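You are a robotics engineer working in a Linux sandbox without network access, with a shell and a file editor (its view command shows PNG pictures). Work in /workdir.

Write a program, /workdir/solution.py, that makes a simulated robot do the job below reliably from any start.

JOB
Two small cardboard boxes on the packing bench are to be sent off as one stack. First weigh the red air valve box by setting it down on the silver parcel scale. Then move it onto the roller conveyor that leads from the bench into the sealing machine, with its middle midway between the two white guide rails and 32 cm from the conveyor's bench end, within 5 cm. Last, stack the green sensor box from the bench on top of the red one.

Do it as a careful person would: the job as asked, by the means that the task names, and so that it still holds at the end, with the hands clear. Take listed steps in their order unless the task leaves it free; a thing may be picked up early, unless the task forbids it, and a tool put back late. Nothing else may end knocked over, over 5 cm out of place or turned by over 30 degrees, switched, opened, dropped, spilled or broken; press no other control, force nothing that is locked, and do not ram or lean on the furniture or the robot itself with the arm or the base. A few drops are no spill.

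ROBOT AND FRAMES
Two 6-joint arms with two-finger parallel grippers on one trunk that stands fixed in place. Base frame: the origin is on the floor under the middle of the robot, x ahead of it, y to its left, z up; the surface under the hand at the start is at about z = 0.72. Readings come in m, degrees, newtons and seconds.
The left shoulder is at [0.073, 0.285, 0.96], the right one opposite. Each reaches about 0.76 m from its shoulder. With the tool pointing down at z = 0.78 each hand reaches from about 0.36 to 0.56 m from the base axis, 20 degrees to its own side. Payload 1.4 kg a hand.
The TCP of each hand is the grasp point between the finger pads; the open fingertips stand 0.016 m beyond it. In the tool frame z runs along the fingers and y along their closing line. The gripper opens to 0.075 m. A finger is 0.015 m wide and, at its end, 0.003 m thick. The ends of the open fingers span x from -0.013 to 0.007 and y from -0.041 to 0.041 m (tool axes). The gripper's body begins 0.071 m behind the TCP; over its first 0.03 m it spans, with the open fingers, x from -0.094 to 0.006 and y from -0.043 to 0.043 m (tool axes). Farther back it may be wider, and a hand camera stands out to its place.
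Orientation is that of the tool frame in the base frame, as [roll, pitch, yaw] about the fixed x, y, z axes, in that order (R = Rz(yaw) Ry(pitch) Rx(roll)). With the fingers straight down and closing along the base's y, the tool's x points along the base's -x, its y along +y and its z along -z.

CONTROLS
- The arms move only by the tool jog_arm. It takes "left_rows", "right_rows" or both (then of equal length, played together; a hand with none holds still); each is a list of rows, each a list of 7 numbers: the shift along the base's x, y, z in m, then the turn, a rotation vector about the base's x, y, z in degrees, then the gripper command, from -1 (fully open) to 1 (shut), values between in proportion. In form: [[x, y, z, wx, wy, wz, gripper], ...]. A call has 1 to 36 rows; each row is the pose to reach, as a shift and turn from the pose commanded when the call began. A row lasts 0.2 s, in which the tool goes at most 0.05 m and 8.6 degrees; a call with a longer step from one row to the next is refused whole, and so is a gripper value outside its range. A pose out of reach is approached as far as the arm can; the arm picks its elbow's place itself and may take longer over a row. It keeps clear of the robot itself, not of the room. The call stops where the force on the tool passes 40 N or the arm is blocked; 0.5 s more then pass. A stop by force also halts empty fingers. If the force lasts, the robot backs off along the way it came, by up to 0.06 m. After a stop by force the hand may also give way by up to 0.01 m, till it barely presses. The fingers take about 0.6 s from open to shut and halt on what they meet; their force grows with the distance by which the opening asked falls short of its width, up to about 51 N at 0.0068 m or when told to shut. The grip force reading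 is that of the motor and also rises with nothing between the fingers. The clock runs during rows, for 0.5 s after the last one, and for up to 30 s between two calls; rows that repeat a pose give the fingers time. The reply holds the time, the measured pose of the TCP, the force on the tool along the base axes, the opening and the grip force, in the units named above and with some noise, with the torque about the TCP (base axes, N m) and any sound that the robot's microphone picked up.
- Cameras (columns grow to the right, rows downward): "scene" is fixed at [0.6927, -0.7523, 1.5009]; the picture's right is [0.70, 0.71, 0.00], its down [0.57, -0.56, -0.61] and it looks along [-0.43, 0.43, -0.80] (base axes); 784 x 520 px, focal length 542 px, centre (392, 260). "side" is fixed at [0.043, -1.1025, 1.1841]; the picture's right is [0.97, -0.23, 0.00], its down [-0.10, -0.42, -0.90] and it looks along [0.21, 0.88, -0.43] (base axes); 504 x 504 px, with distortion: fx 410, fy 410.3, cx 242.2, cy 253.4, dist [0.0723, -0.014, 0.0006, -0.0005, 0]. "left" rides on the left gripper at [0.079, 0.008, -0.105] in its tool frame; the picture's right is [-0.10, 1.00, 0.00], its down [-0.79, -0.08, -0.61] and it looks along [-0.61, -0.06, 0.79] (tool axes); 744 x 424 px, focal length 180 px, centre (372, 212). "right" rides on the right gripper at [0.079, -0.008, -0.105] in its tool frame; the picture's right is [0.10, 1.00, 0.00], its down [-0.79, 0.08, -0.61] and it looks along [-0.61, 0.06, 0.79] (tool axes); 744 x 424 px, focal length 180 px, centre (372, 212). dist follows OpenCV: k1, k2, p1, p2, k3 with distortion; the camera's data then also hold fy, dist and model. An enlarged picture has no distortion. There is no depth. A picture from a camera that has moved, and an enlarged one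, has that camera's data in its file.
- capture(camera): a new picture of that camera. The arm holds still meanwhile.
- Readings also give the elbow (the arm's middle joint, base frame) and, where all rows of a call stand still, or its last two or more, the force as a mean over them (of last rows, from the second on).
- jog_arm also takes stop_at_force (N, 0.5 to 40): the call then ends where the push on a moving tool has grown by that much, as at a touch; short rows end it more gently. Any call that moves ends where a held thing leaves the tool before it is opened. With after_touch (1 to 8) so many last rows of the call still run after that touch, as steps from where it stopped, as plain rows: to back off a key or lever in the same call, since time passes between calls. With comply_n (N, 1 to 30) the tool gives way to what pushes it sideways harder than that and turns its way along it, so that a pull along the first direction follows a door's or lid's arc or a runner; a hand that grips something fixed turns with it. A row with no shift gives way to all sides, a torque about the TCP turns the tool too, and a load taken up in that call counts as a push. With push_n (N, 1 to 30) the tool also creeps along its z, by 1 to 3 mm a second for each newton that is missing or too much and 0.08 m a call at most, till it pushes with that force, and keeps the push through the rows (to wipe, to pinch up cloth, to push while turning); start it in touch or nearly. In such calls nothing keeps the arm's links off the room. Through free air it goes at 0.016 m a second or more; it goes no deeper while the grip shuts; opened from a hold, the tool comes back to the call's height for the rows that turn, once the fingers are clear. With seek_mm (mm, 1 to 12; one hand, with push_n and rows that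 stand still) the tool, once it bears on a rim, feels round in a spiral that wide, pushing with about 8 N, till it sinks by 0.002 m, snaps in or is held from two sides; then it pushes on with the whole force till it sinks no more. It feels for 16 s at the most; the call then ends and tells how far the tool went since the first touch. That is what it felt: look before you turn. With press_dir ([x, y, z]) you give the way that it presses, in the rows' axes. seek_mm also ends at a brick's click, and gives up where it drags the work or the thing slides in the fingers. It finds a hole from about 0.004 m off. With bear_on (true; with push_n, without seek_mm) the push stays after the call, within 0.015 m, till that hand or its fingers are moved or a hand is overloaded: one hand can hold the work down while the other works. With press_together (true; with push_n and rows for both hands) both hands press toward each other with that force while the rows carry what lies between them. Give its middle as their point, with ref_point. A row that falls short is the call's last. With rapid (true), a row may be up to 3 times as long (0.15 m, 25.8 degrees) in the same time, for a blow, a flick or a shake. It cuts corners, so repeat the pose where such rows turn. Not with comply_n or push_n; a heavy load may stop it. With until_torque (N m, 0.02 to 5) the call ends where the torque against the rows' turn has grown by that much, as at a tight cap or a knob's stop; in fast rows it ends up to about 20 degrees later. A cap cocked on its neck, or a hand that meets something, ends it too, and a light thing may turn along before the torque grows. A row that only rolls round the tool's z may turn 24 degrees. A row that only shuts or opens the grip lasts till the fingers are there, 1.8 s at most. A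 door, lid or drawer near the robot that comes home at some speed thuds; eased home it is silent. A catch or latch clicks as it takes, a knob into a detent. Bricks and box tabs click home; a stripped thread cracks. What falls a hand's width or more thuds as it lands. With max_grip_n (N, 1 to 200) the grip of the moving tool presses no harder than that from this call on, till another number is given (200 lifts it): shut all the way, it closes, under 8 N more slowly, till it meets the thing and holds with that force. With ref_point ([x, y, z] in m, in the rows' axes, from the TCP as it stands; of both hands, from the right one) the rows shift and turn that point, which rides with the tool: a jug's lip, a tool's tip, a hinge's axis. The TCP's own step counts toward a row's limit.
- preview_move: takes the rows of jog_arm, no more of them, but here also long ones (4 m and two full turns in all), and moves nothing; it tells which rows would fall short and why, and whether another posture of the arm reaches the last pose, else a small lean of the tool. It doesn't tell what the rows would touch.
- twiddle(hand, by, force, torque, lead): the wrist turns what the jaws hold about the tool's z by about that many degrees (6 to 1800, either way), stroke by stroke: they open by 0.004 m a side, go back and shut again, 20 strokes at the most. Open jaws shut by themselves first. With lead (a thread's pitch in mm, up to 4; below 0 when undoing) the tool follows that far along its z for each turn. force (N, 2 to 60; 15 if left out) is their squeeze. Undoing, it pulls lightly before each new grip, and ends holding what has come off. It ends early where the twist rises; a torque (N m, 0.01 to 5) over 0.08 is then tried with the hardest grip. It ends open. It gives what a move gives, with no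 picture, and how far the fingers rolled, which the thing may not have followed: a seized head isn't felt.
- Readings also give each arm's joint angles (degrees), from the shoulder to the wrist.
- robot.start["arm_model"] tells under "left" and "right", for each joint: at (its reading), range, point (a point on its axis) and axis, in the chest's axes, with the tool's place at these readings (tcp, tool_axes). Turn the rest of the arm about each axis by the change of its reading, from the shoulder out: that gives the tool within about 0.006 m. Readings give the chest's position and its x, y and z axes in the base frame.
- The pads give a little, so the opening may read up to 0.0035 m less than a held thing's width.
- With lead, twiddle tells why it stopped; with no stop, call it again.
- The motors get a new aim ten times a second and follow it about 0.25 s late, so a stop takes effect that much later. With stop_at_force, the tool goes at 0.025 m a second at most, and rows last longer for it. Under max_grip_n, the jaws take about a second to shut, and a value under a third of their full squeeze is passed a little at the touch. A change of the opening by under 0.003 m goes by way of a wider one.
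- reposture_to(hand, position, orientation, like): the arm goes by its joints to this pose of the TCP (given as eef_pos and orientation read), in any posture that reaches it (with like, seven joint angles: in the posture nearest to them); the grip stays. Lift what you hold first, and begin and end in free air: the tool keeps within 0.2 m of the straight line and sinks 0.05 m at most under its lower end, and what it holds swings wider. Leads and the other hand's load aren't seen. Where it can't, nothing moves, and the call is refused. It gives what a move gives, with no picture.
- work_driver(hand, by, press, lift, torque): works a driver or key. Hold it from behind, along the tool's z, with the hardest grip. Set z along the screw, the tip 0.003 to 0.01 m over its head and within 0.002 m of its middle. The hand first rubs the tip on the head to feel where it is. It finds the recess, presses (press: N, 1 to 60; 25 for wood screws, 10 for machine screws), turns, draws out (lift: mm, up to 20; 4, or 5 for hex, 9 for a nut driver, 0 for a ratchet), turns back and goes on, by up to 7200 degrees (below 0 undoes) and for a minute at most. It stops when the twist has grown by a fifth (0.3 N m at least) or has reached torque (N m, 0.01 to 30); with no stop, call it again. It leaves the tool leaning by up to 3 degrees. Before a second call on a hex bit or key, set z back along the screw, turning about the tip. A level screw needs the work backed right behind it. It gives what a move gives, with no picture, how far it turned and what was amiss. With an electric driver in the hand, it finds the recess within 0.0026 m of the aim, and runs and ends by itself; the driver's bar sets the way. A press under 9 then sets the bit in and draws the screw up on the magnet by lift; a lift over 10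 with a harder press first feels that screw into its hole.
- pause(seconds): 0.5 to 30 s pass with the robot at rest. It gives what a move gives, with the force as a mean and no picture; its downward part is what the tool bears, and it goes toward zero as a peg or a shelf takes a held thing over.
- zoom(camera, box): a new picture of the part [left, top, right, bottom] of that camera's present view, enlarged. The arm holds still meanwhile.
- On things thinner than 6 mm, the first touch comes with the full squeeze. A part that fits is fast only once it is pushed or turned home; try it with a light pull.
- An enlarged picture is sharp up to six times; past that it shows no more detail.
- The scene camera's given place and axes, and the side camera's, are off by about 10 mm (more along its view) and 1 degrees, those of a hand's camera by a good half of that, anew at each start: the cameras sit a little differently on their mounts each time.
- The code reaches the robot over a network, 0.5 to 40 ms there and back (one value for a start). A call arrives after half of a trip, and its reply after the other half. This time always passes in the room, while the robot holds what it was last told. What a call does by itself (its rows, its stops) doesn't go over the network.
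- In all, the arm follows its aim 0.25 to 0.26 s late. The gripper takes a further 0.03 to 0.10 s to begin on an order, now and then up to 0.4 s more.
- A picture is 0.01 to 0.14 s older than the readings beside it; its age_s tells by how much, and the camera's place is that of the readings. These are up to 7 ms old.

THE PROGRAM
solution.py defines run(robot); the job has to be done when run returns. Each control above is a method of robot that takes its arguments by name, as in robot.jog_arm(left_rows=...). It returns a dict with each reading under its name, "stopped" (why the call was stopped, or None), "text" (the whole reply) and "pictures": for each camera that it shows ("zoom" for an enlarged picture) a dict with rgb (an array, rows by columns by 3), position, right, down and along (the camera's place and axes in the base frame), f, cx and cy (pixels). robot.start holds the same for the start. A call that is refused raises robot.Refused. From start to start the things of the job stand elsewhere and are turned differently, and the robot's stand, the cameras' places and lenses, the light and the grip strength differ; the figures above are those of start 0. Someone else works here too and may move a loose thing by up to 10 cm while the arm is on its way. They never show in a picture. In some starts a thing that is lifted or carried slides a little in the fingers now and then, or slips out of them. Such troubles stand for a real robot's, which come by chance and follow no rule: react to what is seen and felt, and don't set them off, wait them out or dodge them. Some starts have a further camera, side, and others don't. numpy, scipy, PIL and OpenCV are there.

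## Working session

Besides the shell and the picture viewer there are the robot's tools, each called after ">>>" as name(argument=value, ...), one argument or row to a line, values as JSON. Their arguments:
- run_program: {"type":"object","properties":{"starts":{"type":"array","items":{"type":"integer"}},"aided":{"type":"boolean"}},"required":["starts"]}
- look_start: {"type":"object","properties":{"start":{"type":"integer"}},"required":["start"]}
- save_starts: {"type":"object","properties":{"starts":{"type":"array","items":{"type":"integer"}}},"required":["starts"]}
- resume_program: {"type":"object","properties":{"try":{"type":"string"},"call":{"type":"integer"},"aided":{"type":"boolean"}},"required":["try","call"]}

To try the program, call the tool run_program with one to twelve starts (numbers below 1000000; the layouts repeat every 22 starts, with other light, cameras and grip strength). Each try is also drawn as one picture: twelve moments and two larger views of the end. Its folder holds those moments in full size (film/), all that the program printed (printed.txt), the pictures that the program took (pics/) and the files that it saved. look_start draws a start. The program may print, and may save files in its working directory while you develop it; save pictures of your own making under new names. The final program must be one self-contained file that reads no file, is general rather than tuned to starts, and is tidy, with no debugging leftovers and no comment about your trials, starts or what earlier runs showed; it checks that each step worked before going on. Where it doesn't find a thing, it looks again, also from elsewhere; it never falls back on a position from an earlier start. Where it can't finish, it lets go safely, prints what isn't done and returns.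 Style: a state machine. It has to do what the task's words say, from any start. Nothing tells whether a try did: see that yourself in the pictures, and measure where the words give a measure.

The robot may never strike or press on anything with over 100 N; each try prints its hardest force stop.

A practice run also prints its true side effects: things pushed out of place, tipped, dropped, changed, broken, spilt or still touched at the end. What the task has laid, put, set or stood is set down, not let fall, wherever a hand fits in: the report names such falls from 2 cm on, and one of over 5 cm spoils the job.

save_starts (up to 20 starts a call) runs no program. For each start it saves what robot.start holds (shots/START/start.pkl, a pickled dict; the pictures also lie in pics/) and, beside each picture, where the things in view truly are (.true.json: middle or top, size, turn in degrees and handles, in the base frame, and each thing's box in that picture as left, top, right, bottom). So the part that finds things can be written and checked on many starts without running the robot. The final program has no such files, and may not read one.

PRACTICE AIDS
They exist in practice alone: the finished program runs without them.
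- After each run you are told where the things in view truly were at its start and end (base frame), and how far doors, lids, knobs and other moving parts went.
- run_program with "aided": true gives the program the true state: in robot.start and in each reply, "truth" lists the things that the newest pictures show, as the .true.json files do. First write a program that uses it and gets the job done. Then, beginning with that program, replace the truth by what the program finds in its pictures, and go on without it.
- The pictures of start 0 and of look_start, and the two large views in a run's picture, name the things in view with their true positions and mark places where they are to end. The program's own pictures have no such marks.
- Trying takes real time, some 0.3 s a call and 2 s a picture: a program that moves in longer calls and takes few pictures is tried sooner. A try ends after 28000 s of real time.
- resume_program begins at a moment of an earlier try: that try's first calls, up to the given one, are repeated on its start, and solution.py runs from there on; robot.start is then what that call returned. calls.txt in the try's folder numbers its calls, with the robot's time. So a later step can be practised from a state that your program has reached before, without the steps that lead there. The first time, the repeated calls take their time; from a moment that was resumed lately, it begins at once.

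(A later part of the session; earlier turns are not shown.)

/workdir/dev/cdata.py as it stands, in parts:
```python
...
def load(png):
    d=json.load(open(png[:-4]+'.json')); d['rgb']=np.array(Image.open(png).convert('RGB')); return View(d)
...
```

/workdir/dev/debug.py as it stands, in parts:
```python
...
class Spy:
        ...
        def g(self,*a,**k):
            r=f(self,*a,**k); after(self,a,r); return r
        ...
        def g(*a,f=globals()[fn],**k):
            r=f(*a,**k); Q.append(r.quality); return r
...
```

```bash
cd /workdir; cat src/j_world.py; cat dev/debug.py; cat dev/t_c6.py; cat dev/t_c4.py; cat dev/cdata.py
```

```text
# --------------------------------------------------------------------------- what is known so far

STOPOVER_COST = 2.0
GAP_AT_GOAL = ROLLERS[4] - ROLLER_PITCH / 2     # a box lies best across a gap between rollers


class World:
    """Where the things were last seen, and what follows from that."""

    def __init__(self):
        self.poses = dict.fromkeys((RED, GREEN, "scale", "conveyor"))
        self.clear_places = []      # places on the bench where a box has stood
        self.weighed = False
        self.delivered = None       # where the red box was found to lie right on the conveyor

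    @property
    def goal(self):
        return self.poses["conveyor"].apply(GOAL)

    def block(self, box):
        frame, half = box.resting(self.poses[box])
        return Block(Pose.level(*frame.p, frame.yaw), half[:2], frame.p[2] + half[2])

    def supports(self, box):
        """The things that a box can lie on."""
        blocks = [self.block(RED)] if box is not RED and self.poses[RED] is not None else []
        if self.poses["scale"] is not None:
            blocks.append(Block(self.poses["scale"], SCALE_HALF, SCALE_Z))
        return blocks

    def obstacles(self, box=None):
        """What the hand has to keep clear of while it deals with a box."""
        blocks = [CROSSBEAM] + self.supports(box)
        if box is not GREEN and self.poses[GREEN] is not None:
            blocks.append(self.block(GREEN))
        if self.poses["conveyor"] is not None:
            blocks += [Block(self.poses["conveyor"] @ Pose.level(-0.285, side * 0.205, 0, 0),
                             (0.27, 0.03), ROLLER_Z + RAIL_HIGH) for side in (-1, 1)]
        return blocks

    def is_over_bench(self, place):
        conveyor = self.poses["conveyor"]
        return conveyor is None or conveyor.inverse().apply(place)[0] > 0

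    def floor(self, box, place):
        """The height of what a box would rest on at a place."""
        below = [block.top for block in self.supports(box) if block.clearance(place * [1, 1, 0]) < 0]
        return max(below, default=BENCH_Z if self.is_over_bench(place) else ROLLER_Z)

    def settled(self, thing, pose):
        """A pose laid level, at the height that the thing has when it rests there."""
        R = levelling(pose) @ pose.R
        if isinstance(thing, Box):
            return Pose([*pose.p[:2], self.floor(thing, pose.p) + thing.height(R) / 2], R)
        return Pose([*pose.p[:2], SCALE_Z if thing == "scale" else ROLLER_Z], R)

    def note_clear_place(self, box):
        pose = self.poses[box]
        is_new = all(flat_distance(pose.p, place) > 0.06 for place in self.clear_places)
        if is_new and self.floor(box, pose.p) == BENCH_Z:
            self.clear_places.append(pose.p)

    def rests_on(self, box, centre, within):
        pose = self.poses[box]
        return (pose.lean < 8 and flat_distance(pose.p, centre) < within
                and abs(pose.p[2] - box.half[2] - centre[2]) < 0.013)

    def red_on_scale(self):
        return self.rests_on(RED, self.poses["scale"].apply(PAN), 0.035)

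    def red_on_goal(self):
        return any(self.rests_on(RED, place, 0.035) for place in (self.goal, self.delivered)
                   if place is not None)

    def green_on_red(self, within=0.016):
        return self.rests_on(GREEN, self.poses[RED].apply(RED.half[2] * Z), within)

    def steps_left(self):
        known = {thing for thing, pose in self.poses.items() if pose is not None}
        delivered = {RED, "conveyor"} <= known and self.red_on_goal()
        stacked = delivered and GREEN in known and self.green_on_red()
        steps = {"weighing the red box": self.weighed, "setting it on the conveyor": delivered,
                 "stacking the green box on it": stacked}
        return [step for step, done in steps.items() if not done]

    def on_scale(self):
        pan = self.poses["scale"].apply(PAN) + RED.half[2] * Z
        shifts = [np.zeros(3)] + [0.015 * turn(Z * angle) @ X for angle in range(0, 360, 60)]
        return Options.of((Pose.level(*(pan + shift), yaw), 40 * np.linalg.norm(shift))
                          for shift in shifts for yaw in range(0, 180, 15))

    def on_conveyor(self):
        conveyor = self.poses["conveyor"]
        middle = Pose.level(*conveyor.p[:2], ROLLER_Z + RED.half[2], conveyor.yaw)
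        return Options.of((middle @ Pose.level(GAP_AT_GOAL, y, 0, yaw), 45 * abs(y) + abs(yaw) / 50)
                          for y in np.linspace(-0.025, 0.025, 11) for yaw in range(-30, 31, 10))

    def on_red(self):
        red = self.poses[RED]
        middle = Pose.level(*(red.p + (RED.half[2] + GREEN.half[2]) * Z), red.yaw)
        return Options.of((middle @ Pose.level(0, y, 0, yaw), 200 * abs(y) + abs(yaw) / 12)
                          for y in (-0.005, 0, 0.005) for yaw in range(-30, 31, 10))

    def is_free(self, box, places, room=0.012):
        """At which of these poses a box is on the bench with room around it."""
        inside = self.poses["conveyor"].inverse().apply(places.apply(box.corners))[..., 0].min(axis=-1)
        return (inside > room - 0.002) & (clearance(places, outline(box), self.obstacles(box)) > room)

    def on_bench(self, box, rest):
        """Free places on the bench for a box that is turned like that, and then about the vertical."""
        steps = [step for step in itertools.product(np.linspace(-0.05, 0.05, 5), repeat=2)
                 if np.abs(step).sum() < 0.06]
        z = BENCH_Z + box.height(rest) / 2
        turns = turn(np.outer(range(0, 180 if rest is UPRIGHT else 360, 15), Z)) @ rest
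        spots = Options.of((Pose([*(place[:2] + step), z], R), 4 * np.abs(step).sum())
                           for place in self.clear_places for step in steps for R in turns)
        free = self.is_free(box, spots.poses, 0.012 if rest is UPRIGHT else 0.035)
        return Options(spots.poses[free], spots.costs[free])

    def tipping(self, arms, box, rest):
        """Poses just over the bench from which a fallen box tips toward upright when it is let go."""
        if abs(rest[2, 0]) > 0.5:
            slant = turn(Y * 30)
        else:
            slant = turn(X * (40 if rest[2, 2] > -0.5 else 118))
        spots = self.on_bench(box, slant)
        far = np.maximum(shoulder_distance(arms, spots.poses.p) - 0.5, 0)
        return Options(spots.poses.shifted(0.008 * Z), spots.costs + STOPOVER_COST + 15 * far)

    def shifts(self, arms, box, targets):
        """The free ways to slide a box, and what it costs to go on from where they end."""
        pose, obstacles = self.poses[box], self.obstacles(box)
        directions = box.resting(pose)[0].yaw + np.add.outer((0, 90, 180, 270), (-20, 0, 20)).ravel()
        shifts = np.array([length * turn(Z * direction) @ X
                           for direction in directions for length in (0.03, 0.06, 0.1, 0.14)])
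        poses = Pose.stack([pose] * len(shifts))
        room = [clearance(poses.shifted(share * shifts), outline(box), obstacles)
                for share in (0, 0.3, 0.6, 1)]
        free = np.min(room, axis=0) > np.minimum(room[0], 0.012) - 0.002
        places = poses.shifted(shifts)
        if self.is_over_bench(pose.p):
            free &= self.is_free(box, places)
        onward = onward_costs(arms, box, pose.R, places, targets, obstacles)
        farther = shoulder_distance(arms, places.p) - shoulder_distance(arms, pose.p)
        costs = STOPOVER_COST + np.minimum(onward, 8) + 5 * farther
        return shifts[free], costs[free] + 4 * np.linalg.norm(shifts[free], axis=1)

    def with_stopovers(self, arms, box, rest, targets):
        """The targets, and places on the bench from which a new grip leads on to them."""
        spots = self.on_bench(box, rest)
        onward = onward_costs(arms, box, rest, spots.poses, targets, self.obstacles(box))
        spots.costs += STOPOVER_COST * (1 if rest is UPRIGHT else 2) + np.minimum(onward, 20)
        return targets + spots

    def targets(self, arms, box, destination):
        """Places for a box at its destination or on the way there."""
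        if destination == "scale":
            targets, obstacles = self.on_scale(), self.obstacles(box)
            onward = onward_costs(arms, box, UPRIGHT, targets.poses, self.on_conveyor(), obstacles)
            targets.costs += np.minimum(onward, onward.min(initial=1) + STOPOVER_COST) / 2
        elif destination == "conveyor":
            targets = self.on_conveyor()
        else:
            targets = self.on_red() if destination is RED else self.on_bench(box, UPRIGHT)
        targets = self.with_stopovers(arms, box, UPRIGHT, targets)
        rest = self.settled(box, self.poses[box]).R
        if rest[2, 2] < 0.5:
            targets = self.with_stopovers(arms, box, rest, targets + self.tipping(arms, box, rest))
        return targets




# ---- development only
import pickle, time
import warnings; warnings.simplefilter("ignore")
np.set_printoptions(precision=1, suppress=True, linewidth=200)
class Spy:
    def __init__(self, robot): self.r=robot; self.start=robot.start; self.Refused=robot.Refused; self.n=0; self.truth={}; self.note(robot.start); self.log=[]
    def note(self, reply):
        T=reply.get('truth') or []
        for t in (T['things'] if isinstance(T,dict) else T):
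            if t['name']=='parts pack': self.truth[RED if max(t['size'])>0.11 else GREEN]=(np.array(t['centre']),t['yaw'],t['tilt'])
            if t['name']=='parcel scale pan': self.truth['scale']=(np.array(t['top']),t['yaw']-90,0)
            if t['name']=='infeed conveyor': self.truth['conveyor']=(np.array(t['top']),t['yaw']-90,0)
        self.last=reply
    def __getattr__(self, name):
        def call(**kw):
            r=getattr(self.r,name)(**kw); self.n+=1; self.note(r)
            if name=='jog_arm':
                h='left' if 'left_rows' in kw else 'right'
                D(f"    #{self.n} jog {h[0]} {len(kw[h+'_rows'])} p",np.array(r[h+'_eef_pos'])*1000,'F',np.array(r[h+'_wrist_force']),'o',round(r[h+'_opening']*1000,1),r[h+'_grip_force'],r['stopped'] or '',[k[:30]+':'+str(v)[:80] for k,v in r.items() if k not in self.start and k!='truth' and 'mean force' not in k and 'allow a turn' not in k] or '')
            return r
        return call
LINES=[]
def D(*a): LINES.append(' '.join(map(str,a)))
def run(robot):
    spy=Spy(robot); job=Job(spy); views=[]
    def report(thing):
        P=job.world.poses.get(thing)
        if P is None: return 'none'
        p=P.apply({'scale':PAN,'conveyor':GOAL}.get(thing,np.zeros(3))); t=spy.truth.get(thing)
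        return f"{name_of(thing)[:5]} {p*1000} y{P.yaw:.0f} l{P.lean:.0f}"+(f"u{np.round(P.R[2],1)}" if P.lean>40 else "")+(f" err{(p-t[0])*1000} {wrap(P.yaw-t[1],180):.1f} tl{t[2]}" if t else '')
    def wrapm(cls,name,after):
        f=getattr(cls,name)
        def g(self,*a,**k):
            r=f(self,*a,**k); after(self,a,r); return r
        g.__name__=name; setattr(cls,name,g)
    wrapm(Arm,'look',lambda s,a,v:(views.append(dict(n=spy.n,rgb=v.rgb.clip(0,255).astype(np.uint8),cam=(v.camera.p,v.camera.R),tool=(s.pose.p,s.pose.R),f=v.f,truth={name_of(k):t for k,t in spy.truth.items()},opening=s.opening)),D(f"    #{spy.n} look {len(views)-1} {s.hand[0]} fq{s.fingers.quality:.2f}")))
    Q=[]
    wrapm(BoxFinder,'refine',lambda s,a,r:Q.append(r.quality))
    wrapm(Job,'sight',lambda s,a,r:(D('   sight',r,report(a[0]),'q',np.array([Q[0],max(Q)])*100 if Q else '','tilt',s.arm.tilt,'sag',round(s.arm.sag*1000,1)),Q.clear()))
    wrapm(Job,'sight_held',lambda s,a,r:(D('   held',s.held.p*1000,rotvec(s.held.R@(DOWN if s.held.R[0,0]<0 else DOWN@HALF_TURN.R).T),'q',np.array([Q[0],max(Q)])*100),Q.clear()))
    wrapm(Job,'find',lambda s,a,r:(D('   find',name_of(a[0]),a[1],round(r.quality,2)),Q.clear()))
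    for fn in ('refine_conveyor','refine_scale'):
        def g(*a,f=globals()[fn],**k):
            r=f(*a,**k); Q.append(r.quality); return r
        globals()[fn]=g
    wrapm(Job,'confirm',lambda s,a,r:(a[0]!='bench' and D('   confirm',r,round(Q[-1],2),report(a[0])),Q.clear()))
    wrapm(Job,'pick_target',lambda s,a,r:r[0] is not None and D('   target',r[0].p*1000,round(r[0].yaw),name_of(r[1])))
    for name in STATES:
        if hasattr(Job,name): wrapm(Job,name,lambda s,a,r,name=name:D(f"{name} -> {getattr(r,'__name__',r)}",*([report(t) for t in s.world.poses] if name in('search','look_again','check_conveyor','finish') else []),f"hold {s.hold.p*1000} {Rotation.from_matrix(s.hold.R@DOWN.T).as_euler('ZXY',degrees=True)}" if getattr(r,'__name__',r)=='grasp' else f"drag {s.drag.cost:.1f} {s.drag.shift*1000} {s.drag.hook.p*1000} {Rotation.from_matrix(s.drag.hook.R@DOWN.T).as_euler('ZYZ',degrees=True)}" if getattr(r,'__name__',r)=='draw_nearer' else ''))
    sabotage(job,spy)
    try: job.run()
    finally:
        open('debug.txt','w').write('\n'.join(LINES)+'\n'); pickle.dump(views,open('views.pkl','wb'))
STATES='search look_again check_conveyor choose approach grasp carry set_down check_placing draw_nearer regrip recover finish give_up'.split()
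def sabotage(job,spy):
    if RED not in spy.truth: return
    c=spy.truth[RED][0]; todo=next((list(v) for k,v in SAB.items() if flat_distance(k,c)<0.003),[])
    f=Job.carry
    def carry(s):
        for t in todo:
            if s.box.name.startswith(t[0]) and name_of(s.destination).startswith(t[1]):
                todo.remove(t); arm,w=s.arm,s.world; P=arm.pose@s.held; how,arg=t[2],t[3]
                if how in('side','end'):
                    want=heading(P.p-arm.linkage.base)+(0 if how=='side' else 90); spot=arg[1:3] or P.p[:2]
                    opts=[Pose.level(*spot,P.p[2]+0.02,want+k) for k in (0,180)]
                    P=max(opts,key=lambda t:arm.spare(t@s.held.inverse())); s.travel(P@s.held.inverse())
                    axis=P.R[:,0] if how=='side' else P.R[:,1]
                    opts=[]
                    for sg in (1,-1):
                        Q=P.turned(turn(axis*sg*arg[0]),P.p); Q=Q.shifted((w.floor(s.box,Q.p)+0.012-Q.apply(s.box.corners)[:,2].min())*Z)
                        tool=Q@s.held.inverse(); tool=tool.shifted(max(0.73-tool.apply(HAND)[:,2].min(),0)*Z); opts.append(tool)
                    tool=max(opts,key=lambda t:arm.spare(t)); arm.follow([tool.shifted(0.03*Z),tool],0.02)
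                else:
                    F=w.poses[{'scale':'scale','conv':'conveyor','red':RED}[how]]
                    z={'scale':0.74,'conv':0.76,'red':0.77}[how]+0.025+s.box.half[2]
                    opts=[Pose.level(*F.apply([arg[0],arg[1],0])[:2],z,F.yaw+arg[2]+k)@s.held.inverse() for k in (0,180)]
                    s.travel(max(opts,key=lambda t:arm.spare(t)-arm.way_cost(t)/10))
                arm.set_grip(-1); arm.follow([arm.within_reach(arm.pose.shifted(-0.07*arm.pose.R[:,2]+0.01*Z))]); arm.follow([arm.within_reach(arm.pose.shifted(0.08*Z))]); arm.set_grip(1); D('SABOTAGE',t)
                raise Blocked('test drop')
        return f(s)
    carry.__name__='carry'; Job.carry=carry
    g=Job.choose; T=World.targets; S={'rests':None}
    RESTS={'end':[turn(Y*90)],'lie':[turn(X*62)],'head':[turn(X*62),turn(X*140)]}
    def choose(s):
        nxt=g(s)
        for t in todo:
            if t[1]=='any' and s.box.name.startswith(t[0]) and S['rests'] is None:
                todo.remove(t); S['rests']=list(RESTS[t[2]])
        if S['rests']:
            up=s.world.poses[s.box].R[2]; P=Pose(X,S['rests'][0]); want=(levelling(P)@P.R)[2]
            if (abs(up@want)>0.9 if abs(want[2])<0.5 else up@want>0.9): S['rests'].pop(0)
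            if not S['rests']:
                S['rests']=None; D('SABOTAGE done'); s.park(s.arm); s.world.poses[s.box]=None; return s.search
            s.destination='bench'
        return nxt
    def targets(w,arms,box,dest):
        if not S['rests']: return T(w,arms,box,dest)
        R=S['rests'][0]; spots=w.on_bench(box,R); spots=Options(spots.poses.shifted(0.008*Z*(abs(R[2,0])<0.5)),spots.costs+15*np.maximum(shoulder_distance(arms,spots.poses.p)-0.5,0))
        return w.with_stopovers(arms,box,UPRIGHT,spots) if w.poses[box].lean<20 else spots
    choose.__name__='choose'; Job.choose=choose; World.targets=targets
from cdata import *
from multiprocessing import Pool
PCT=int(sys.argv[1]) if len(sys.argv)>1 else 35
def gapness(v,P,k):
    """share of a line across the conveyor along which there is a dark groove"""
    x=-0.006+k*ROLLER_PITCH+np.linspace(-0.04,0.04,41); y=np.linspace(-0.17,0.17,35)
    W=P.apply(np.stack([*np.meshgrid(x,y),np.full((35,41),-0.006)],-1)); seen=v.sees(W.reshape(-1,3),2).reshape(35,41).all(1)
    if seen.sum()<6: return 0.
    g=np.log(View.sample(v.grey,v.project(W))[seen]+15)
    d=np.minimum(g[:,:20].max(1),g[:,21:].max(1))-g[:,12:29].min(1)
    return float(np.percentile(d,PCT))
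def work(a):
    cv2.setNumThreads(1); (kind,n,what),cands=a
    v=hview(*what[:2]) if kind=='hand' else load(what); out=[]
    for k in cands:
        P=Pose(k[5],k[6]); e=[]
        for j in (0,1,2):
            _,_,off,w=edges_across(v,P.shifted(P.R@X*j*ROLLER_PITCH),*BENCH_END,4,'drop'); e.append(np.sum((abs(off)<3)*w)/max(len(w),20))
        out.append((np.array(e),np.array([gapness(v,P,j) for j in (-1,0,1,2)])))
    return out
if __name__=='__main__':
    pickle.dump(Pool(2).map(work,pickle.load(open('dev/cand.pkl','rb'))),open('dev/cand2.pkl','wb'))
import pickle,numpy as np
np.set_printoptions(precision=2,suppress=True,linewidth=200)
D=pickle.load(open('dev/cand.pkl','rb')); O=pickle.load(open('dev/redoff.pkl','rb')); X=pickle.load(open('dev/cand2.pkl','rb'))
W=np.array([0.2,0.25,0.275,0.275]); g=lambda x:np.clip((x-0.1)/0.4,0,1)
S={'old':lambda sh,ro,b,e,ga:sh@W-0.3*b,
   'end':lambda sh,ro,b,e,ga:sh@W-0.3*b-0.3*e[1],
   'gap':lambda sh,ro,b,e,ga:sh@W-0.4*g(ga[2])-0.3*(1-g(ga[1])),
   'gap+':lambda sh,ro,b,e,ga:sh@W-0.3*b-0.3*g(ga[2])-0.3*(1-g(ga[1]))}
for kind in ('scene','side','hand'):
    G=[]
    for name,f in S.items():
        M=[];Q=[]
        for (c,cands),o,x in zip(D,O,X):
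            if c[0]!=kind: continue
            o=np.zeros(3) if o is None else o
            e=np.array([k[0]-o for k in cands]); q=np.array([f(*k[2:5],*y) for k,y in zip(cands,x)]); ok=(abs(e[:,0])<30)&(abs(e[:,1])<(60 if kind=='hand' else 40))
            if not ok.any(): continue
            good=q[ok].max(); M.append((good-q[~ok].max(initial=0),c[1],good)); Q.append(good); G.append(x[np.where(ok,q,-9).argmax()][1])
        M.sort(); print(kind,name,len(M),'margin',np.percentile([m[0] for m in M],[0,2,10,50]),'q',np.percentile(Q,[2,10,50]),'worst',[(round(float(a),2),b,round(float(g),2)) for a,b,g in M[:4]])
    print('  groove depth at -1,0,1,2 pitches, pct 1,10,50,90,99',np.percentile(G,[1,10,50,90,99],axis=0).T.round(2).tolist())
from cv import *
import glob,json,os,re
from PIL import Image
GOALS=pickle.load(open('/workdir/dev/goals.pkl','rb'))
def truth(n): g,y=GOALS[n%22]; return conv_at(g,y)
def load(png):
    d=json.load(open(png[:-4]+'.json')); d['rgb']=np.array(Image.open(png).convert('RGB')); return View(d)
def fixed():
    seen=set()
    for d in sorted(glob.glob('/workdir/shots/*'))+sorted(glob.glob('/workdir/runs/*_start*')):
        n=int(re.findall(r'\d+',os.path.basename(d))[-1])
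        if n in seen or not os.path.exists(d+'/pics/000_scene.png'): continue
        seen.add(n)
        for cam in ('scene','side'):
            if os.path.exists(f'{d}/pics/000_{cam}.png'): yield cam,n,f'{d}/pics/000_{cam}.png'
def hands():
    for d in sorted(glob.glob('/workdir/runs/*_start*/debug.txt')):
        run=d.split('/')[3]; L=open(d).read()
        if 'check_conveyor ->' not in L or int(run[:3])<15: continue
        pre=L[:L.index('check_conveyor ->')]; post=pre[pre.rindex('search ->'):]
        m=re.search(r'conve \[\s*([-\d.]+)\s+([-\d.]+)\s+[-\d.]+\s*\] y(-?\d+)',post)
        for i in re.findall(r'look (\d+)',post): yield 'hand',int(run.split('start')[1]),(run,int(i),[float(x) for x in m.groups()])
```

```bash
cd /workdir; cp -r src src_v5; cat src/b_view.py; cat > dev/t_c7.py <<'EOF'
import pickle,numpy as np,sys
np.set_printoptions(precision=2,suppress=True,linewidth=200)
D=pickle.load(open('dev/cand.pkl','rb')); O=pickle.load(open('dev/redoff.pkl','rb')); X=pickle.load(open('dev/cand2.pkl','rb'))
W=np.array([0.2,0.25,0.275,0.275]); g=lambda x:np.clip((x-0.1)/0.4,0,1)
S={'old':lambda sh,ro,b,e,ga:sh@W-0.3*b,
   'b+g':lambda sh,ro,b,e,ga:sh@W-0.3*b-0.4*g(ga[2]),
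   'g':lambda sh,ro,b,e,ga:sh@W-0.4*g(ga[2]),
   'b+g+.1':lambda sh,ro,b,e,ga:sh@W-0.3*b-0.4*g(ga[2])-0.1*(1-g(ga[1])),
   'b+g+.2':lambda sh,ro,b,e,ga:sh@W-0.3*b-0.4*g(ga[2])-0.2*(1-g(ga[1])),
   'g+.2':lambda sh,ro,b,e,ga:sh@W-0.4*g(ga[2])-0.2*(1-g(ga[1])),
   }
for kind in ('scene','side','hand'):
    for name,f in S.items():
        M=[];Q=[]
        for (c,cands),o,x in zip(D,O,X):
            if c[0]!=kind: continue
            o=np.zeros(3) if o is None else o
            e=np.array([k[0]-o for k in cands]); q=np.array([f(*k[2:5],*y) for k,y in zip(cands,x)]); ok=(abs(e[:,0])<30)&(abs(e[:,1])<(60 if kind=='hand' else 40))
            if not ok.any(): continue
            good=q[ok].max(); M.append((good-q[~ok].max(initial=0),c[1],good)); Q.append(good)
        M.sort(); print(kind,name,len(M),'margin',np.percentile([m[0] for m in M],[0,2,10,50]),'q',np.percentile(Q,[2,10,50]),'worst',[(round(float(a),2),b,round(float(g),2)) for a,b,g in M[:3]])
EOF
for p in 15 25; do echo pct $p; python dev/t_c6.py $p; python dev/t_c7.py; done
```

```text
# ------------------------------------------------------------------------------------ pictures

class View:
    """A picture without distortion or colour cast, and the pinhole camera that took it."""

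    def __init__(self, picture, like=None):
        rgb = np.asarray(picture["rgb"], np.float32)
        self.f, self.centre = picture["f"], np.array([picture["cx"], picture["cy"]]) - 0.5
        if picture.get("dist") is not None:
            ideal = np.array([[self.f, 0, self.centre[0]], [0, self.f, self.centre[1]], [0, 0, 1]])
            real = ideal.copy()
            real[1, 1] = picture.get("fy", self.f)
            rgb = cv2.undistort(rgb, real, np.asarray(picture["dist"], float), None, ideal)
        few = rgb[::4, ::4].reshape(-1, 3)
        neutral = few[(np.ptp(few, axis=1) < 0.25 * few.max(axis=1)) & (few.max(axis=1) < 245)]
        self.cast = like.cast if like else neutral.mean(axis=0) if len(neutral) > 100 else np.ones(3)
        self.rgb = rgb * (self.cast.mean() / self.cast).astype(np.float32)
        self.grey = self.rgb.mean(axis=2)
        self.size = np.array(rgb.shape[1::-1])
        self.hidden = np.zeros(self.grey.shape, bool)
        self.doubt = 0.003, 0.7     # how far heights and tilts may seem off in this view
        axes = np.array([picture["right"], picture["down"], picture["along"]], float).T
        self.camera = Pose(picture["position"], Rotation.from_matrix(axes).as_matrix())

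    def depth(self, points):
        return (np.asarray(points) - self.camera.p) @ self.camera.R[:, 2]

    def project(self, points):
        local = (np.asarray(points) - self.camera.p) @ self.camera.R
        return self.centre + self.f * local[..., :2] / np.maximum(local[..., 2:], 1e-3)

    def rays(self, pixels):
        flat = (np.asarray(pixels, float) - self.centre) / self.f
        return np.concatenate([flat, np.ones_like(flat[..., :1])], axis=-1) @ self.camera.R.T

    def on_plane(self, pixel, z):
        """Where the ray of a pixel comes down to height z, or None."""
        ray = self.rays(pixel)
        if ray[2] > -0.05 or z >= self.camera.p[2]:
            return None
        return self.camera.p + ray * (z - self.camera.p[2]) / ray[2]

    def shows(self, points, margin=0):
        pixels = self.project(points)
        inside = np.all((pixels >= margin) & (pixels <= self.size - 1 - margin), axis=-1)
        return inside & (self.depth(points) > 0.02)

    @staticmethod
    def sample(image, pixels):
        """Values of an image at a two-dimensional array of pixels."""
        pixels = np.clip(pixels, -1e4, 1e4).astype(np.float32)
        return cv2.remap(image, pixels, None, cv2.INTER_LINEAR, borderMode=cv2.BORDER_REPLICATE)

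    def plan(self, frame, radius, cell):
        """The picture laid onto a square in a frame's xy plane, and the cells that are seen."""
        ticks = np.arange(-round(radius / cell), round(radius / cell) + 1) * cell
        x, y = np.meshgrid(ticks, ticks)
        points = frame.apply(np.stack([x, y, 0 * x], axis=-1))
        pixels = self.project(points)
        seen = self.shows(points, 2) & (self.sample(self.hidden.astype(np.float32), pixels) < 0.5)
        blur = np.clip(0.4 * cell * self.f / np.linalg.norm(frame.p - self.camera.p), 0.3, 5)
        return self.sample(cv2.GaussianBlur(self.rgb, (0, 0), blur), pixels), seen

    def sees(self, points, margin):
        """Which points lie in the picture and are not hidden."""
        u, v = np.clip(np.rint(self.project(points)), 0, self.size - 1).astype(int).T
        return self.shows(points, margin) & ~self.hidden[v, u]

    def hide(self, points):
        """Marks the pixels behind a convex body as hidden."""
        pixels = np.clip(self.project(points), -5e3, 5e3).astype(np.int32)
        mask = cv2.fillConvexPoly(np.zeros(self.grey.shape, np.uint8), cv2.convexHull(pixels), 1)
        self.hidden = self.hidden | (cv2.dilate(mask, np.ones((7, 7), np.uint8)) > 0)


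def find_edges(image, pixels, outward, reach, kind="drop", width=2):
    """Along each outward direction, the offset and strength of the best drop, step or valley."""
    offsets = np.arange(-(reach + width), reach + width + 0.25, 0.5)
    along = outward[:, ::-1] * [1, -1]
    line = pixels[:, None] + offsets[None, :, None] * outward[:, None]
    profile = sum(View.sample(image, line + side * along[:, None]) for side in (-1, 0, 1)) / 3
    taps = np.arange(-2 * width, 2 * width + 1) / 2
    bell = np.exp(-2 * (taps / width) ** 2)
    kernel = bell.mean() - bell if kind == "valley" else -taps * bell
    drop = ndimage.correlate1d(profile, 2 * kernel / np.abs(kernel).sum(), axis=1, mode="nearest")
    drop = np.abs(drop) if kind == "step" else drop
    liking = np.where(np.abs(offsets) <= reach, 1 - 0.4 * (offsets / reach) ** 2, 0)
    best = np.clip(np.argmax(drop * liking, axis=1), 1, len(offsets) - 2)
    before, peak, after = (drop[np.arange(len(best)), best + k] for k in (-1, 0, 1))
    fine = np.clip((after - before) / np.maximum(2 * (2 * peak - before - after), 1e-6), -1, 1)
    return offsets[best] + fine / 2, peak


NO_EDGES = np.zeros((0, 3)), np.zeros((0, 2)), np.zeros(0), np.zeros(0)


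def fit_edges(view, pose, measure, reaches, prior):
    """Move a pose until its model's edges lie on the picture's.

    measure(pose, reach) yields model points, outward directions in the picture, the offsets at
    which the edges were seen and weights.  prior(pose) gives residuals in standard deviations.
    Returns the pose and the share of the edge points that agree with it.
    """
    def nudged(pose, step):
        return Pose(pose.p + step[:3] / 1000, turn(step[3:]) @ pose.R)

    agreement = 0.0
    for reach in reaches:
        points, outward, offsets, weights = map(np.concatenate, zip(*measure(pose, reach), NO_EDGES))
        if np.count_nonzero(weights) < 10:
            return pose, 0.0
        seen = np.sum(view.project(pose.apply(points)) * outward, axis=1) + offsets

        def errors(pose):
            edge = np.sum(view.project(pose.apply(points)) * outward, axis=1) - seen
            return np.concatenate([edge, prior(pose)])

        for spread in (reach / 2, reach / 4, max(reach / 8, 0.5)):
            error = errors(pose)
            slope = np.array([errors(nudged(pose, d)) - error for d in np.eye(6) * 0.05]).T / 0.05
            weight = np.ones(len(error))
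            weight[:len(seen)] = weights / (1 + (error[:len(seen)] / spread) ** 2) / (2 * spread) ** 2
            normal = slope.T @ (slope * weight[:, None]) + 1e-4 * np.eye(6)
            pose = nudged(pose, -np.linalg.solve(normal, slope.T @ (weight * error)))
        agreement = np.mean((np.abs(errors(pose)[:len(seen)]) < 1.5) & (weights > 0.1))
    return pose, float(agreement)


def outline_points(view, pose, corners, spacing):
    """Points along the outline of a convex model polygon, and their outward directions."""
    pixels = view.project(pose.apply(corners))
    points, outward = [], []
    for i in range(len(corners)):
        side = pixels[i] - pixels[i - 1]
        length = np.linalg.norm(side)
        if length < 1.5:
            continue
        normal = np.array([side[1], -side[0]]) / length
        normal *= np.sign(normal @ (pixels[i] - pixels.mean(axis=0))) or 1
        count = int(np.clip(length / spacing, 1, 40))
        for share in (np.arange(count) + 1) / (count + 1):
            points.append(corners[i - 1] + share * (corners[i] - corners[i - 1]))
            outward.append(normal)
    return np.array(points).reshape(-1, 3), np.array(outward).reshape(-1, 2)


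def edges_across(view, pose, points, normals, reach, kind, image=None, width=2):
    """Measures the edges at model points, given the normals that lie in the model's surface."""
    keep = view.sees(pose.apply(points), 4)
    points, normals = points[keep], normals[keep]
    if not keep.any():
        return NO_EDGES
    pixels = view.project(pose.apply(points))
    along = view.project(pose.apply(points + 0.002 * np.cross(normals, Z))) - pixels
    outward = along[:, ::-1] * [1, -1] / np.linalg.norm(along, axis=1, keepdims=True)
    beyond = view.project(pose.apply(points + 0.002 * normals)) - pixels
    outward *= np.sign(np.sum(outward * beyond, axis=1, keepdims=True))
    image = view.grey if image is None else image
    offsets, strength = find_edges(image, pixels, outward, reach, kind, width)
    return points, outward, offsets, np.clip((strength - 2) / 10, 0, 1)


def line_points(start, end, normal, count):
    return np.linspace(start, end, count), np.tile(np.asarray(normal, float), (count, 1))


def resting_prior(guess, height_doubt, tilt_doubt, turn_doubt=np.inf):
    """Holds a pose to the height, the tilt and the turn of a guess, and leaves the rest free."""
    def residuals(pose):
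        change = np.degrees(pose.R @ guess.R.T)
        return np.array([*change[:2, 2] / tilt_doubt, change[1, 0] / turn_doubt,
                         (pose.p[2] - guess.p[2]) / height_doubt])

    return residuals


@dataclass
class Sighting:
    pose: Pose
    quality: float      # 0 to 1: how well the model matches the picture


NOT_SEEN = Sighting(None, 0.0)


def best_of(sightings):
    return max(sightings, key=lambda sighting: sighting.quality, default=NOT_SEEN)


pct 15
scene old 113 margin [-0.    0.1   0.17  0.33] q [0.44 0.58 0.76] worst [(-0.0, 1098, 0.52), (0.02, 1047, 0.29), (0.09, 1012, 0.71)]
scene b+g 113 margin [-0.11  0.16  0.22  0.35] q [0.44 0.58 0.76] worst [(-0.11, 1047, 0.16), (0.15, 1042, 0.44), (0.16, 28, 0.44)]
scene g 113 margin [-0.04  0.21  0.24  0.36] q [0.53 0.6  0.79] worst [(-0.04, 1047, 0.27), (0.17, 1088, 0.63), (0.21, 1108, 0.62)]
scene b+g+.1 113 margin [-0.15  0.26  0.29  0.44] q [0.44 0.55 0.75] worst [(-0.15, 1047, 0.07), (0.25, 1042, 0.44), (0.26, 26, 0.5)]
scene b+g+.2 113 margin [-0.2   0.23  0.3   0.53] q [0.44 0.52 0.75] worst [(-0.2, 1047, -0.03), (0.22, 4, 0.53), (0.23, 2006, 0.51)]
scene g+.2 113 margin [-0.13  0.11  0.23  0.55] q [0.5  0.55 0.78] worst [(-0.13, 1047, 0.08), (0.09, 4, 0.54), (0.1, 2006, 0.52)]
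side old 97 margin [0.01 0.05 0.13 0.25] q [0.44 0.53 0.71] worst [(0.01, 1101, 0.78), (0.03, 17, 0.38), (0.05, 33, 0.66)]
side b+g 97 margin [0.03 0.07 0.15 0.27] q [0.44 0.53 0.71] worst [(0.03, 17, 0.38), (0.06, 16, 0.41), (0.08, 1094, 0.59)]
side g 97 margin [0.05 0.06 0.15 0.29] q [0.47 0.55 0.79] worst [(0.05, 22, 0.81), (0.06, 16, 0.42), (0.06, 17, 0.44)]
side b+g+.1 97 margin [0.04 0.07 0.16 0.35] q [0.34 0.44 0.69] worst [(0.04, 17, 0.29), (0.06, 16, 0.31), (0.08, 1094, 0.49)]
side b+g+.2 97 margin [-0.02  0.03  0.13  0.41] q [0.24 0.35 0.68] worst [(-0.02, 22, 0.49), (-0.0, 17, 0.21), (0.03, 1104, 0.24)]
side g+.2 97 margin [-0.14 -0.05  0.06  0.43] q [0.27 0.38 0.72] worst [(-0.14, 22, 0.61), (-0.1, 17, 0.27), (-0.04, 2018, 0.39)]
hand old 80 margin [-0.08  0.09  0.21  0.35] q [0.75 0.79 0.87] worst [(-0.08, 1105, 0.75), (0.01, 5, 0.59), (0.14, 1050, 0.8)]
hand b+g 80 margin [0.09 0.09 0.3  0.4 ] q [0.6  0.78 0.86] worst [(0.09, 1085, 0.56), (0.09, 5, 0.59), (0.1, 1105, 0.7)]
hand g 80 margin [0.12 0.12 0.32 0.42] q [0.64 0.81 0.91] worst [(0.12, 1105, 0.74), (0.12, 1085, 0.6), (0.13, 1085, 0.61)]
hand b+g+.1 80 margin [0.1  0.14 0.4  0.5 ] q [0.6  0.78 0.86] worst [(0.1, 1105, 0.7), (0.12, 1085, 0.56), (0.15, 1085, 0.6)]
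hand b+g+.2 80 margin [0.1  0.17 0.5  0.59] q [0.6  0.78 0.86] worst [(0.1, 1105, 0.7), (0.15, 1085, 0.56), (0.17, 1085, 0.6)]
hand g+.2 80 margin [0.12 0.19 0.48 0.6 ] q [0.64 0.81 0.91] worst [(0.12, 1105, 0.74), (0.18, 1085, 0.61), (0.19, 1085, 0.6)]
pct 25
scene old 113 margin [-0.    0.1   0.17  0.33] q [0.44 0.58 0.76] worst [(-0.0, 1098, 0.52), (0.02, 1047, 0.29), (0.09, 1012, 0.71)]
scene b+g 113 margin [-0.32  0.16  0.22  0.35] q [0.44 0.58 0.76] worst [(-0.32, 1047, -0.05), (0.15, 1042, 0.44), (0.16, 28, 0.44)]
scene g 113 margin [-0.25  0.21  0.24  0.36] q [0.53 0.6  0.79] worst [(-0.25, 1047, 0.06), (0.17, 1088, 0.63), (0.21, 1108, 0.62)]
scene b+g+.1 113 margin [-0.38  0.26  0.29  0.44] q [0.44 0.55 0.75] worst [(-0.38, 1047, -0.12), (0.25, 1042, 0.44), (0.26, 28, 0.44)]
scene b+g+.2 113 margin [-0.44  0.23  0.3   0.54] q [0.44 0.53 0.75] worst [(-0.44, 1047, -0.2), (0.22, 4, 0.53), (0.23, 2006, 0.51)]
scene g+.2 113 margin [-0.37  0.11  0.27  0.55] q [0.5  0.55 0.78] worst [(-0.37, 1047, -0.09), (0.09, 4, 0.54), (0.1, 2006, 0.52)]
side old 97 margin [0.01 0.05 0.13 0.25] q [0.44 0.53 0.71] worst [(0.01, 1101, 0.78), (0.03, 17, 0.38), (0.05, 33, 0.66)]
side b+g 97 margin [0.03 0.07 0.15 0.27] q [0.44 0.53 0.71] worst [(0.03, 17, 0.38), (0.06, 16, 0.41), (0.08, 1094, 0.59)]
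side g 97 margin [0.06 0.07 0.15 0.29] q [0.47 0.55 0.79] worst [(0.06, 16, 0.42), (0.06, 17, 0.44), (0.07, 1094, 0.62)]
side b+g+.1 97 margin [0.04 0.07 0.15 0.35] q [0.34 0.45 0.7 ] worst [(0.04, 17, 0.3), (0.06, 16, 0.31), (0.08, 1094, 0.49)]
side b+g+.2 97 margin [0.   0.03 0.12 0.45] q [0.24 0.36 0.68] worst [(0.0, 17, 0.21), (0.03, 22, 0.5), (0.03, 1104, 0.24)]
side g+.2 97 margin [-0.09 -0.05  0.04  0.44] q [0.27 0.39 0.72] worst [(-0.09, 22, 0.61), (-0.09, 17, 0.27), (-0.04, 2018, 0.39)]
hand old 80 margin [-0.08  0.09  0.21  0.35] q [0.75 0.79 0.87] worst [(-0.08, 1105, 0.75), (0.01, 5, 0.59), (0.14, 1050, 0.8)]
hand b+g 80 margin [-0.    0.01  0.19  0.39] q [0.5  0.67 0.86] worst [(-0.0, 1085, 0.47), (-0.0, 7, 0.49), (0.01, 7, 0.51)]
hand g 80 margin [0.03 0.04 0.19 0.41] q [0.53 0.71 0.9 ] worst [(0.03, 1085, 0.51), (0.03, 1085, 0.51), (0.04, 7, 0.54)]
hand b+g+.1 80 margin [-0.    0.03  0.29  0.49] q [0.5  0.67 0.86] worst [(-0.0, 1085, 0.47), (0.03, 7, 0.49), (0.03, 1085, 0.51)]
hand b+g+.2 80 margin [-0.    0.05  0.39  0.59] q [0.5  0.67 0.86] worst [(-0.0, 1085, 0.47), (0.04, 1085, 0.51), (0.06, 7, 0.49)]
hand g+.2 80 margin [0.03 0.08 0.38 0.59] q [0.53 0.71 0.9 ] worst [(0.03, 1085, 0.51), (0.04, 1085, 0.51), (0.1, 7, 0.54)]
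```

```bash
cd /workdir; cat src/h_arm.py; cat dev/t_c5.py; cat dev/brief.sh; cat dev/ed.py; cat dev/cv.py
```

```text
class Blocked(Exception):
    """A move ended before its last pose."""


class Arm:
    """One arm with its gripper and its camera.

    The hand hangs a little off its readings.  Its tilt and its sag are learnt from things at rest
    in its pictures, and the poses that this class takes and gives are corrected for them.
    """

    def __init__(self, robot, hand, parking_heading):
        self.robot, self.hand, start = robot, hand, robot.start
        waist, shoulder = start["arm_model"][hand]["point"][:2]
        self.linkage = Linkage(np.add(start["chest position"], [waist[0], waist[1], shoulder[2]]))
        self.parking = self.stretched(parking_heading, 0.22, 0.99)
        self.read(start)
        self.first_joints, self.grip = list(start[hand + "_joint angles"]), -1.0
        self.tilt, self.knows_tilt, self.sag = np.zeros(3), False, 0.0
        self.mount = self.reading.inverse() @ View(start["pictures"][hand]).camera
        self.fingers = Sighting(HOME, 0.0)
        self.missed = []        # poses that the hand has failed to get to
        self.pressed = 0.0      # how far the last lowering was aimed beyond where it ended

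    def read(self, reply):
        angles = Rotation.from_euler("xyz", reply[self.hand + "_orientation"], degrees=True)
        self.reading = Pose(reply[self.hand + "_eef_pos"], angles.as_matrix())
        self.opening = reply[self.hand + "_opening"]
        self.upward_force = reply[self.hand + "_wrist_force"][2]
        return reply["stopped"]

    def stretched(self, direction, length, z, pitch=0):
        """The pose with the hand that far from the shoulder, its fingers pitched outward."""
        place = self.linkage.base * [1, 1, 0] + turn(Z * direction) @ [length, 0, z]
        return Pose(place, turn(Z * direction) @ turn(-Y * pitch) @ DOWN)

    def facing(self, place):
        return turn(np.multiply.outer(heading(place - self.linkage.base), Z))

    @property
    def pose(self):
        return self.as_true(self.reading)

    @property
    def is_parked(self):
        return self.pose.is_near(self.parking, 0.03, 15)

    def as_true(self, pose):
        return Pose(pose.p - self.sag * Z, turn(self.facing(pose.p) @ self.tilt) @ pose.R)

    def as_read(self, pose):
        return Pose(pose.p + self.sag * Z, turn(-self.facing(pose.p) @ self.tilt) @ pose.R)

    def spare(self, pose):
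        return self.linkage.spare(self.as_read(pose))

    def within_reach(self, pose, spare=0.006):
        return self.as_true(self.linkage.within_reach(self.as_read(pose), spare))

    def way_cost(self, poses):
        """A small cost that grows with the turn of the joints on the way to each pose."""
        turns = self.linkage.solve(poses)[0] - self.linkage.solve(self.reading)[0]
        return np.minimum(np.abs(turns).max(axis=-1), 100) / 300

    def sweep(self, start, end):
        path = self.linkage.sweep(self.as_read(start), self.as_read(end))
        return [self.as_true(pose) for pose in path]

    def learn(self, seen, view, height=None):
        """Learns from a thing that should lie level, at a height; returns its pose set right."""
        correction, pivot = levelling(seen), self.pose.p
        if np.linalg.norm(rotvec(correction)) > (4.5 if self.knows_tilt else 9):
            return seen
        self.tilt, self.knows_tilt = self.tilt + self.facing(pivot).T @ rotvec(correction), True
        seen = seen.turned(correction, pivot)
        excess = 0.0 if height is None else seen.p[2] - height
        excess *= abs(self.sag + excess) < 0.014
        self.sag += excess
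        view.camera = view.camera.turned(correction, pivot).shifted(-excess * Z)
        return seen.shifted(-excess * Z)

    def look(self):
        view = View(self.robot.capture(camera=self.hand)["pictures"][self.hand])
        self.reading = view.camera @ self.mount.inverse()
        if self.fingers.quality < 0.95 and self.opening > FULLY_OPEN - 0.002:
            view.camera = self.mount
            self.fingers = best_of([self.fingers, fit_fingers(view, self.opening)])
        view.camera = self.pose @ self.fingers.pose.inverse() @ self.mount
        view.doubt = 0.01, 4
        hide_hand(view, self.pose, self.opening)
        return view

    def jog(self, poses, **options):
        here = self.reading
        rows = [[*map(float, pose.p - here.p), *map(float, rotvec(pose.R @ here.R.T)), self.grip]
                for pose in poses]
        return self.read(self.robot.jog_arm(**{self.hand + "_rows": rows}, **options))

    def follow(self, path, step=0.03, within=0.015):
        """Moves through poses by a step for each row, and makes up for the lag of the soft joints."""
        poses = spaced([self.reading] + [self.as_read(pose) for pose in path], step, 200 * step)
        batches = [poses[i:i + 26] for i in range(0, len(poses), 26)]
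        for count, batch in enumerate(batches + [poses[-1:]] * 3):
            if count >= len(batches) and self.reading.is_near(poses[-1], within, 1 + 250 * within):
                return
            stopped = self.jog(spaced([self.reading, batch[0]], 0.045, 8) + batch[1:])
            if stopped:
                raise Blocked(stopped)
            if not self.reading.is_near(batch[-1], 0.03 if self.upward_force > 10 else 0.07, 15):
                break
        if not self.reading.is_near(poses[-1], within + 0.012, 8):
            self.missed.append(path[-1])
            raise Blocked("the arm fell short")

    def lower(self, pose):
        """Creeps down to a pose, until it is reached or the hand bears on something."""
        free, self.pressed = self.upward_force, 0.0
        for _ in range(4):
            poses = spaced([self.reading, self.as_read(pose)], 0.004, 1)[:36]
            stopped = self.jog(poses, stop_at_force=GUARD_FORCE)
            self.pressed = 0.0 if stopped else self.pressed + self.reading.p[2] - poses[-1].p[2]
            left = self.pose.p[2] - pose.p[2]       # the joints' friction alone may stop a call
            if left < (0.01 if stopped else 0.005) or self.upward_force > free + 8:
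                return

    def release(self):
        """Opens the lowered hand, after easing off so that it does not spring down."""
        if self.pressed > 0.004:
            self.jog([self.reading.shifted(min(self.pressed - 0.002, 0.04) * Z)] * 2)
        self.set_grip(-1)

    def unwind(self):
        """Goes to the parking pose by the joints, out of a posture that straight moves cannot leave."""
        angles = Rotation.from_matrix(self.parking.R).as_euler("xyz", degrees=True)
        self.read(self.robot.reposture_to(hand=self.hand, position=self.parking.p.tolist(),
                                          orientation=angles.tolist(), like=self.first_joints))

    def set_grip(self, grip, **options):
        self.grip = float(grip)
        self.jog([self.reading] * 3, **options)

    def wait(self, seconds):
        self.read(self.robot.pause(seconds=seconds))


def spaced(path, length, angle):
    """Evenly spaced poses along a path, at most that length and that angle apart."""
    legs = [(b.p - a.p, rotvec(b.R @ a.R.T)) for a, b in zip(path, path[1:])]
    ends = np.cumsum([0] + [max(np.linalg.norm(shift) / length, np.linalg.norm(spin) / angle, 1e-6)
                            for shift, spin in legs])
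    poses = []
    for at in np.linspace(0, ends[-1], int(np.ceil(ends[-1])) + 1)[1:]:
        i = min(np.searchsorted(ends, at), len(legs)) - 1
        share = (at - ends[i]) / (ends[i + 1] - ends[i])
        poses.append(Pose(path[i].p + share * legs[i][0], turn(share * legs[i][1]) @ path[i].R))
    return poses


from cdata import *
rows=[]
for d in sorted(glob.glob('/workdir/runs/0[23]*_start*/debug.txt')):
    run=d.split('/')[3]; L=open(d).read(); n=int(run.split('start')[1]); T=truth(n)
    if int(run[:3]) not in (21,22,27,28,29,31): continue
    P=r'conve \[\s*([-\d.]+)\s+([-\d.]+)'
    def e(m): return np.round((T.inverse().apply([float(m[0])/1000,float(m[1])/1000,0])-GOAL)[:2]*1000).astype(int)
    s=re.findall(r'search ->.*'+P,L)[0]; c=re.findall(r'check_conveyor -> choose.*'+P,L)[0]; k=re.findall(r'confirm True ([\d.]+) '+P,L)
    print(run[-4:],n%22,e(s),e(c),' '.join(f"{x[0]}{e(x[1:])-e(c)}" for x in k[:4]).replace('  ',' '))
# brief view of a run's log
grep -v "^    #.* look\|^choose\|^carry\|^set_down ->\|^check_placing\|^grasp ->" runs/$1/debug.txt | awk '!/^    #.* jog/ || /stopped|reach/' | sed 's/ tl0//; s/  */ /g' | cut -c1-${2:-150}
def sub(f,a,b,n=1):
    f={'k':'src/k_job.py','j':'src/j_world.py','i':'src/i_planning.py','h':'src/h_arm.py','g':'src/g_linkage.py','c':'src/c_box.py','b':'src/b_view.py','a':'src/a_geometry.py','d':'src/d_scale.py','e':'src/e_conveyor.py','f':'src/f_fingers.py','dbg':'dev/debug.py'}.get(f,f)
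    s=open(f).read(); assert s.count(a)>=1,(f,a); open(f,'w').write(s.replace(a,b,n))
from hv import *
def draw_conv(v,pose,colour=(0,255,255),im=None):
    im=v.rgb.clip(0,255).astype(np.uint8)[:,:,::-1].copy() if im is None else im
    eye=pose.inverse().apply(v.camera.p)
    for pts in (roller_outlines(eye,ROLLERS)[0][::2],BENCH_END[0],rail_outline(eye,1)[0],rail_outline(eye,-1)[0]):
        W=pose.apply(pts)
        for p in v.project(W[v.shows(W)]): cv2.circle(im,tuple(map(int,p)),1,colour,-1)
    return im
def conv_at(goal,yaw): 
    P=Pose.level(*goal,ROLLER_Z,yaw); return P.shifted(-P.R@GOAL)
```

```bash
cd /workdir; python dev/t_c5.py | cut -c1-130; cat dev/hv.py; ls runs/031*
```

```text
1000 10 [-2  0] [-2  0] 0.53[-3 2]
1008 18 [-31   8] [ 0 -2] 0.38[-7 -1]
1011 21 [ -3 -12] [-15 -20] 0.54[ -6 -12]
1012 0 [-9  3] [-6 -6] 0.37[ -9 -11]
1013 1 [9 9] [-2 -5] 0.61[-5 -2]
1018 6 [27  1] [ 0 -6] 0.38[-15 -13] 0.35[-15 -13]
1036 2 [-1 -8] [ 6 14] 0.63[ 6 -3]
1037 3 [0 4] [ 2 -2] 0.71[2 6]
1038 4 [-7 20] [ -7 -15] 0.36[-13 -1]
1039 5 [-7  0] [ 4 -3] 0.62[-7 0]
1041 7 [10  0] [3 1] 0.33[0 0]
1042 8 [-11 -11] [ -8 -19] 0.38[0 0]
1043 9 [-17 -10] [0 1] 0.55[-2 2]
1045 11 [-13  15] [ -5 -15] 0.36[-7 -3]
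1046 12 [4 1] [ 2 -9] 0.52[-8 -6]
1047 13 [ 3 -2] [ 4 -2] 0.44[0 0]
1048 14 [-18   5] [1 7] 0.61[ 0 -4]
1049 15 [ 12 -10] [ 0 -2] 0.41[-9 -5]
1050 16 [-8 12] [4 1] 0.44[-2 8]
1051 17 [ -8 -24] [ -4 -10] 0.32[-7 -3] 0.39[-7 -2]
1053 19 [13  7] [ 6 10] 0.6[-1 -4]
1054 20 [ 6 -3] [-9  8] 0.57[ 0 -6] 0.57[ 0 -8]
1056 0 [-18   6] [-7 -8] 0.35[ -7 -13] 0.41[-9 -9]
1058 2 [-7 -6] [ 7 10] 0.51[3 1]
1059 3 [-16 -15] [ 1 -1] 0.73[3 5]
1061 5 [-1  8] [-2  6] 0.64[ 0 -6]
1065 9 [3 4] [1 3] 0.54[-3 0]
1068 12 [-8  8] [ 0 -9] 0.32[-10 -13]
1070 14 [12 -3] [2 5] 0.57[-1 1]
1071 15 [24 -6] [ 1 -3] 0.45[-3 -5]
1079 1 [ 7 -6] [-5 -3] 0.54[ 1 -7]
1082 4 [ 31 -26] [ -7 -13] 0.34[-7 -9] 0.36[-9 -8]
1084 6 [  1 -13] [  2 -11] 0.35[-17 -13] 0.37[-18 -10]
1085 7 [-5 -2] [2 0] 0.43[-6 -3] 0.47[-7 -6]
1086 8 [ -1 -12] [ -9 -17] 0.33[ -5 -14] 0.36[ -8 -11]
1088 10 [13 -4] [ 3 -5] 0.49[-10  6]
1089 11 [ -5 -14] [ -4 -14] 0.32[ -6 -11]
1091 13 [  5 -28] [ 3 -1] 0.28[0 0]
1094 16 [3 8] [4 0] 0.64[-9 -9]
1096 18 [9 9] [0 3] 0.42[-6 -6]
1098 20 [-14 -10] [-8  9] 0.6[ -2 -13] 0.57[ 1 -11]
1099 21 [12  1] [-12 -19] 0.54[ -8 -12] 0.55[-11 -12]
1079 1 [ 7 -6] [-5 -3] 0.53[ 2 -6]
1085 7 [-5 -2] [2 0] 0.37[-6 -4]
1091 13 [  5 -28] [ 3 -1] 0.32[-2 5]
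1104 4 [ 4 11] [ -8 -11] 0.37[-15 -7] 0.4[-14 -46] 0.36[-13 -37]
1105 5 [27  9] [-54   7] 0.43[-11 -15] 0.37[-11 -5]
import sys,pickle; sys.path.insert(0,'dev')
from lib import *
np.set_printoptions(precision=3,suppress=True,linewidth=200)
def hview(run,i):
    d=pickle.load(open(f'/workdir/runs/{run}/views.pkl','rb'))[i]; p,R=d['cam']
    v=View(dict(rgb=d['rgb'],f=d.get('f',180),cx=372,cy=212,position=p,right=R[:,0],down=R[:,1],along=R[:,2])); v.doubt=0.01,4
    hide_hand(v,Pose(*d['tool']),d['opening']); v.tool=Pose(*d['tool']); return v
def crop(v,box,pose,F=None,size=300):
    px=v.project(pose.apply(box.corners)); c=px.mean(0); h=max(np.ptp(px,axis=0).max()*0.7,20); k=size/(2*h)
    M=np.array([[k,0,size/2-k*c[0]],[0,k,size/2-k*c[1]]]); im=cv2.warpAffine(v.rgb.clip(0,255).astype(np.uint8)[:,:,::-1].copy(),M,(size,size),flags=cv2.INTER_CUBIC)
    for lab,_,cs in box.facing(v,pose): cv2.polylines(im,[((v.project(pose.apply(cs))@M[:,:2].T+M[:,2])).astype(np.int32)],True,(255,0,255) if lab==2 else (255,255,0),1)
    if F is None: return im
    return np.hstack([im,cv2.cvtColor(cv2.warpAffine(F.mask.astype(np.uint8)*255,M,(size,size),flags=cv2.INTER_NEAREST),cv2.COLOR_GRAY2BGR)])
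runs/031_start1104:
calls.txt
debug.txt
film
film.png
pics
printed.txt
solution.py
views.pkl

runs/031_start1105:
calls.txt
debug.txt
film
film.png
pics
printed.txt
solution.py
views.pkl
```

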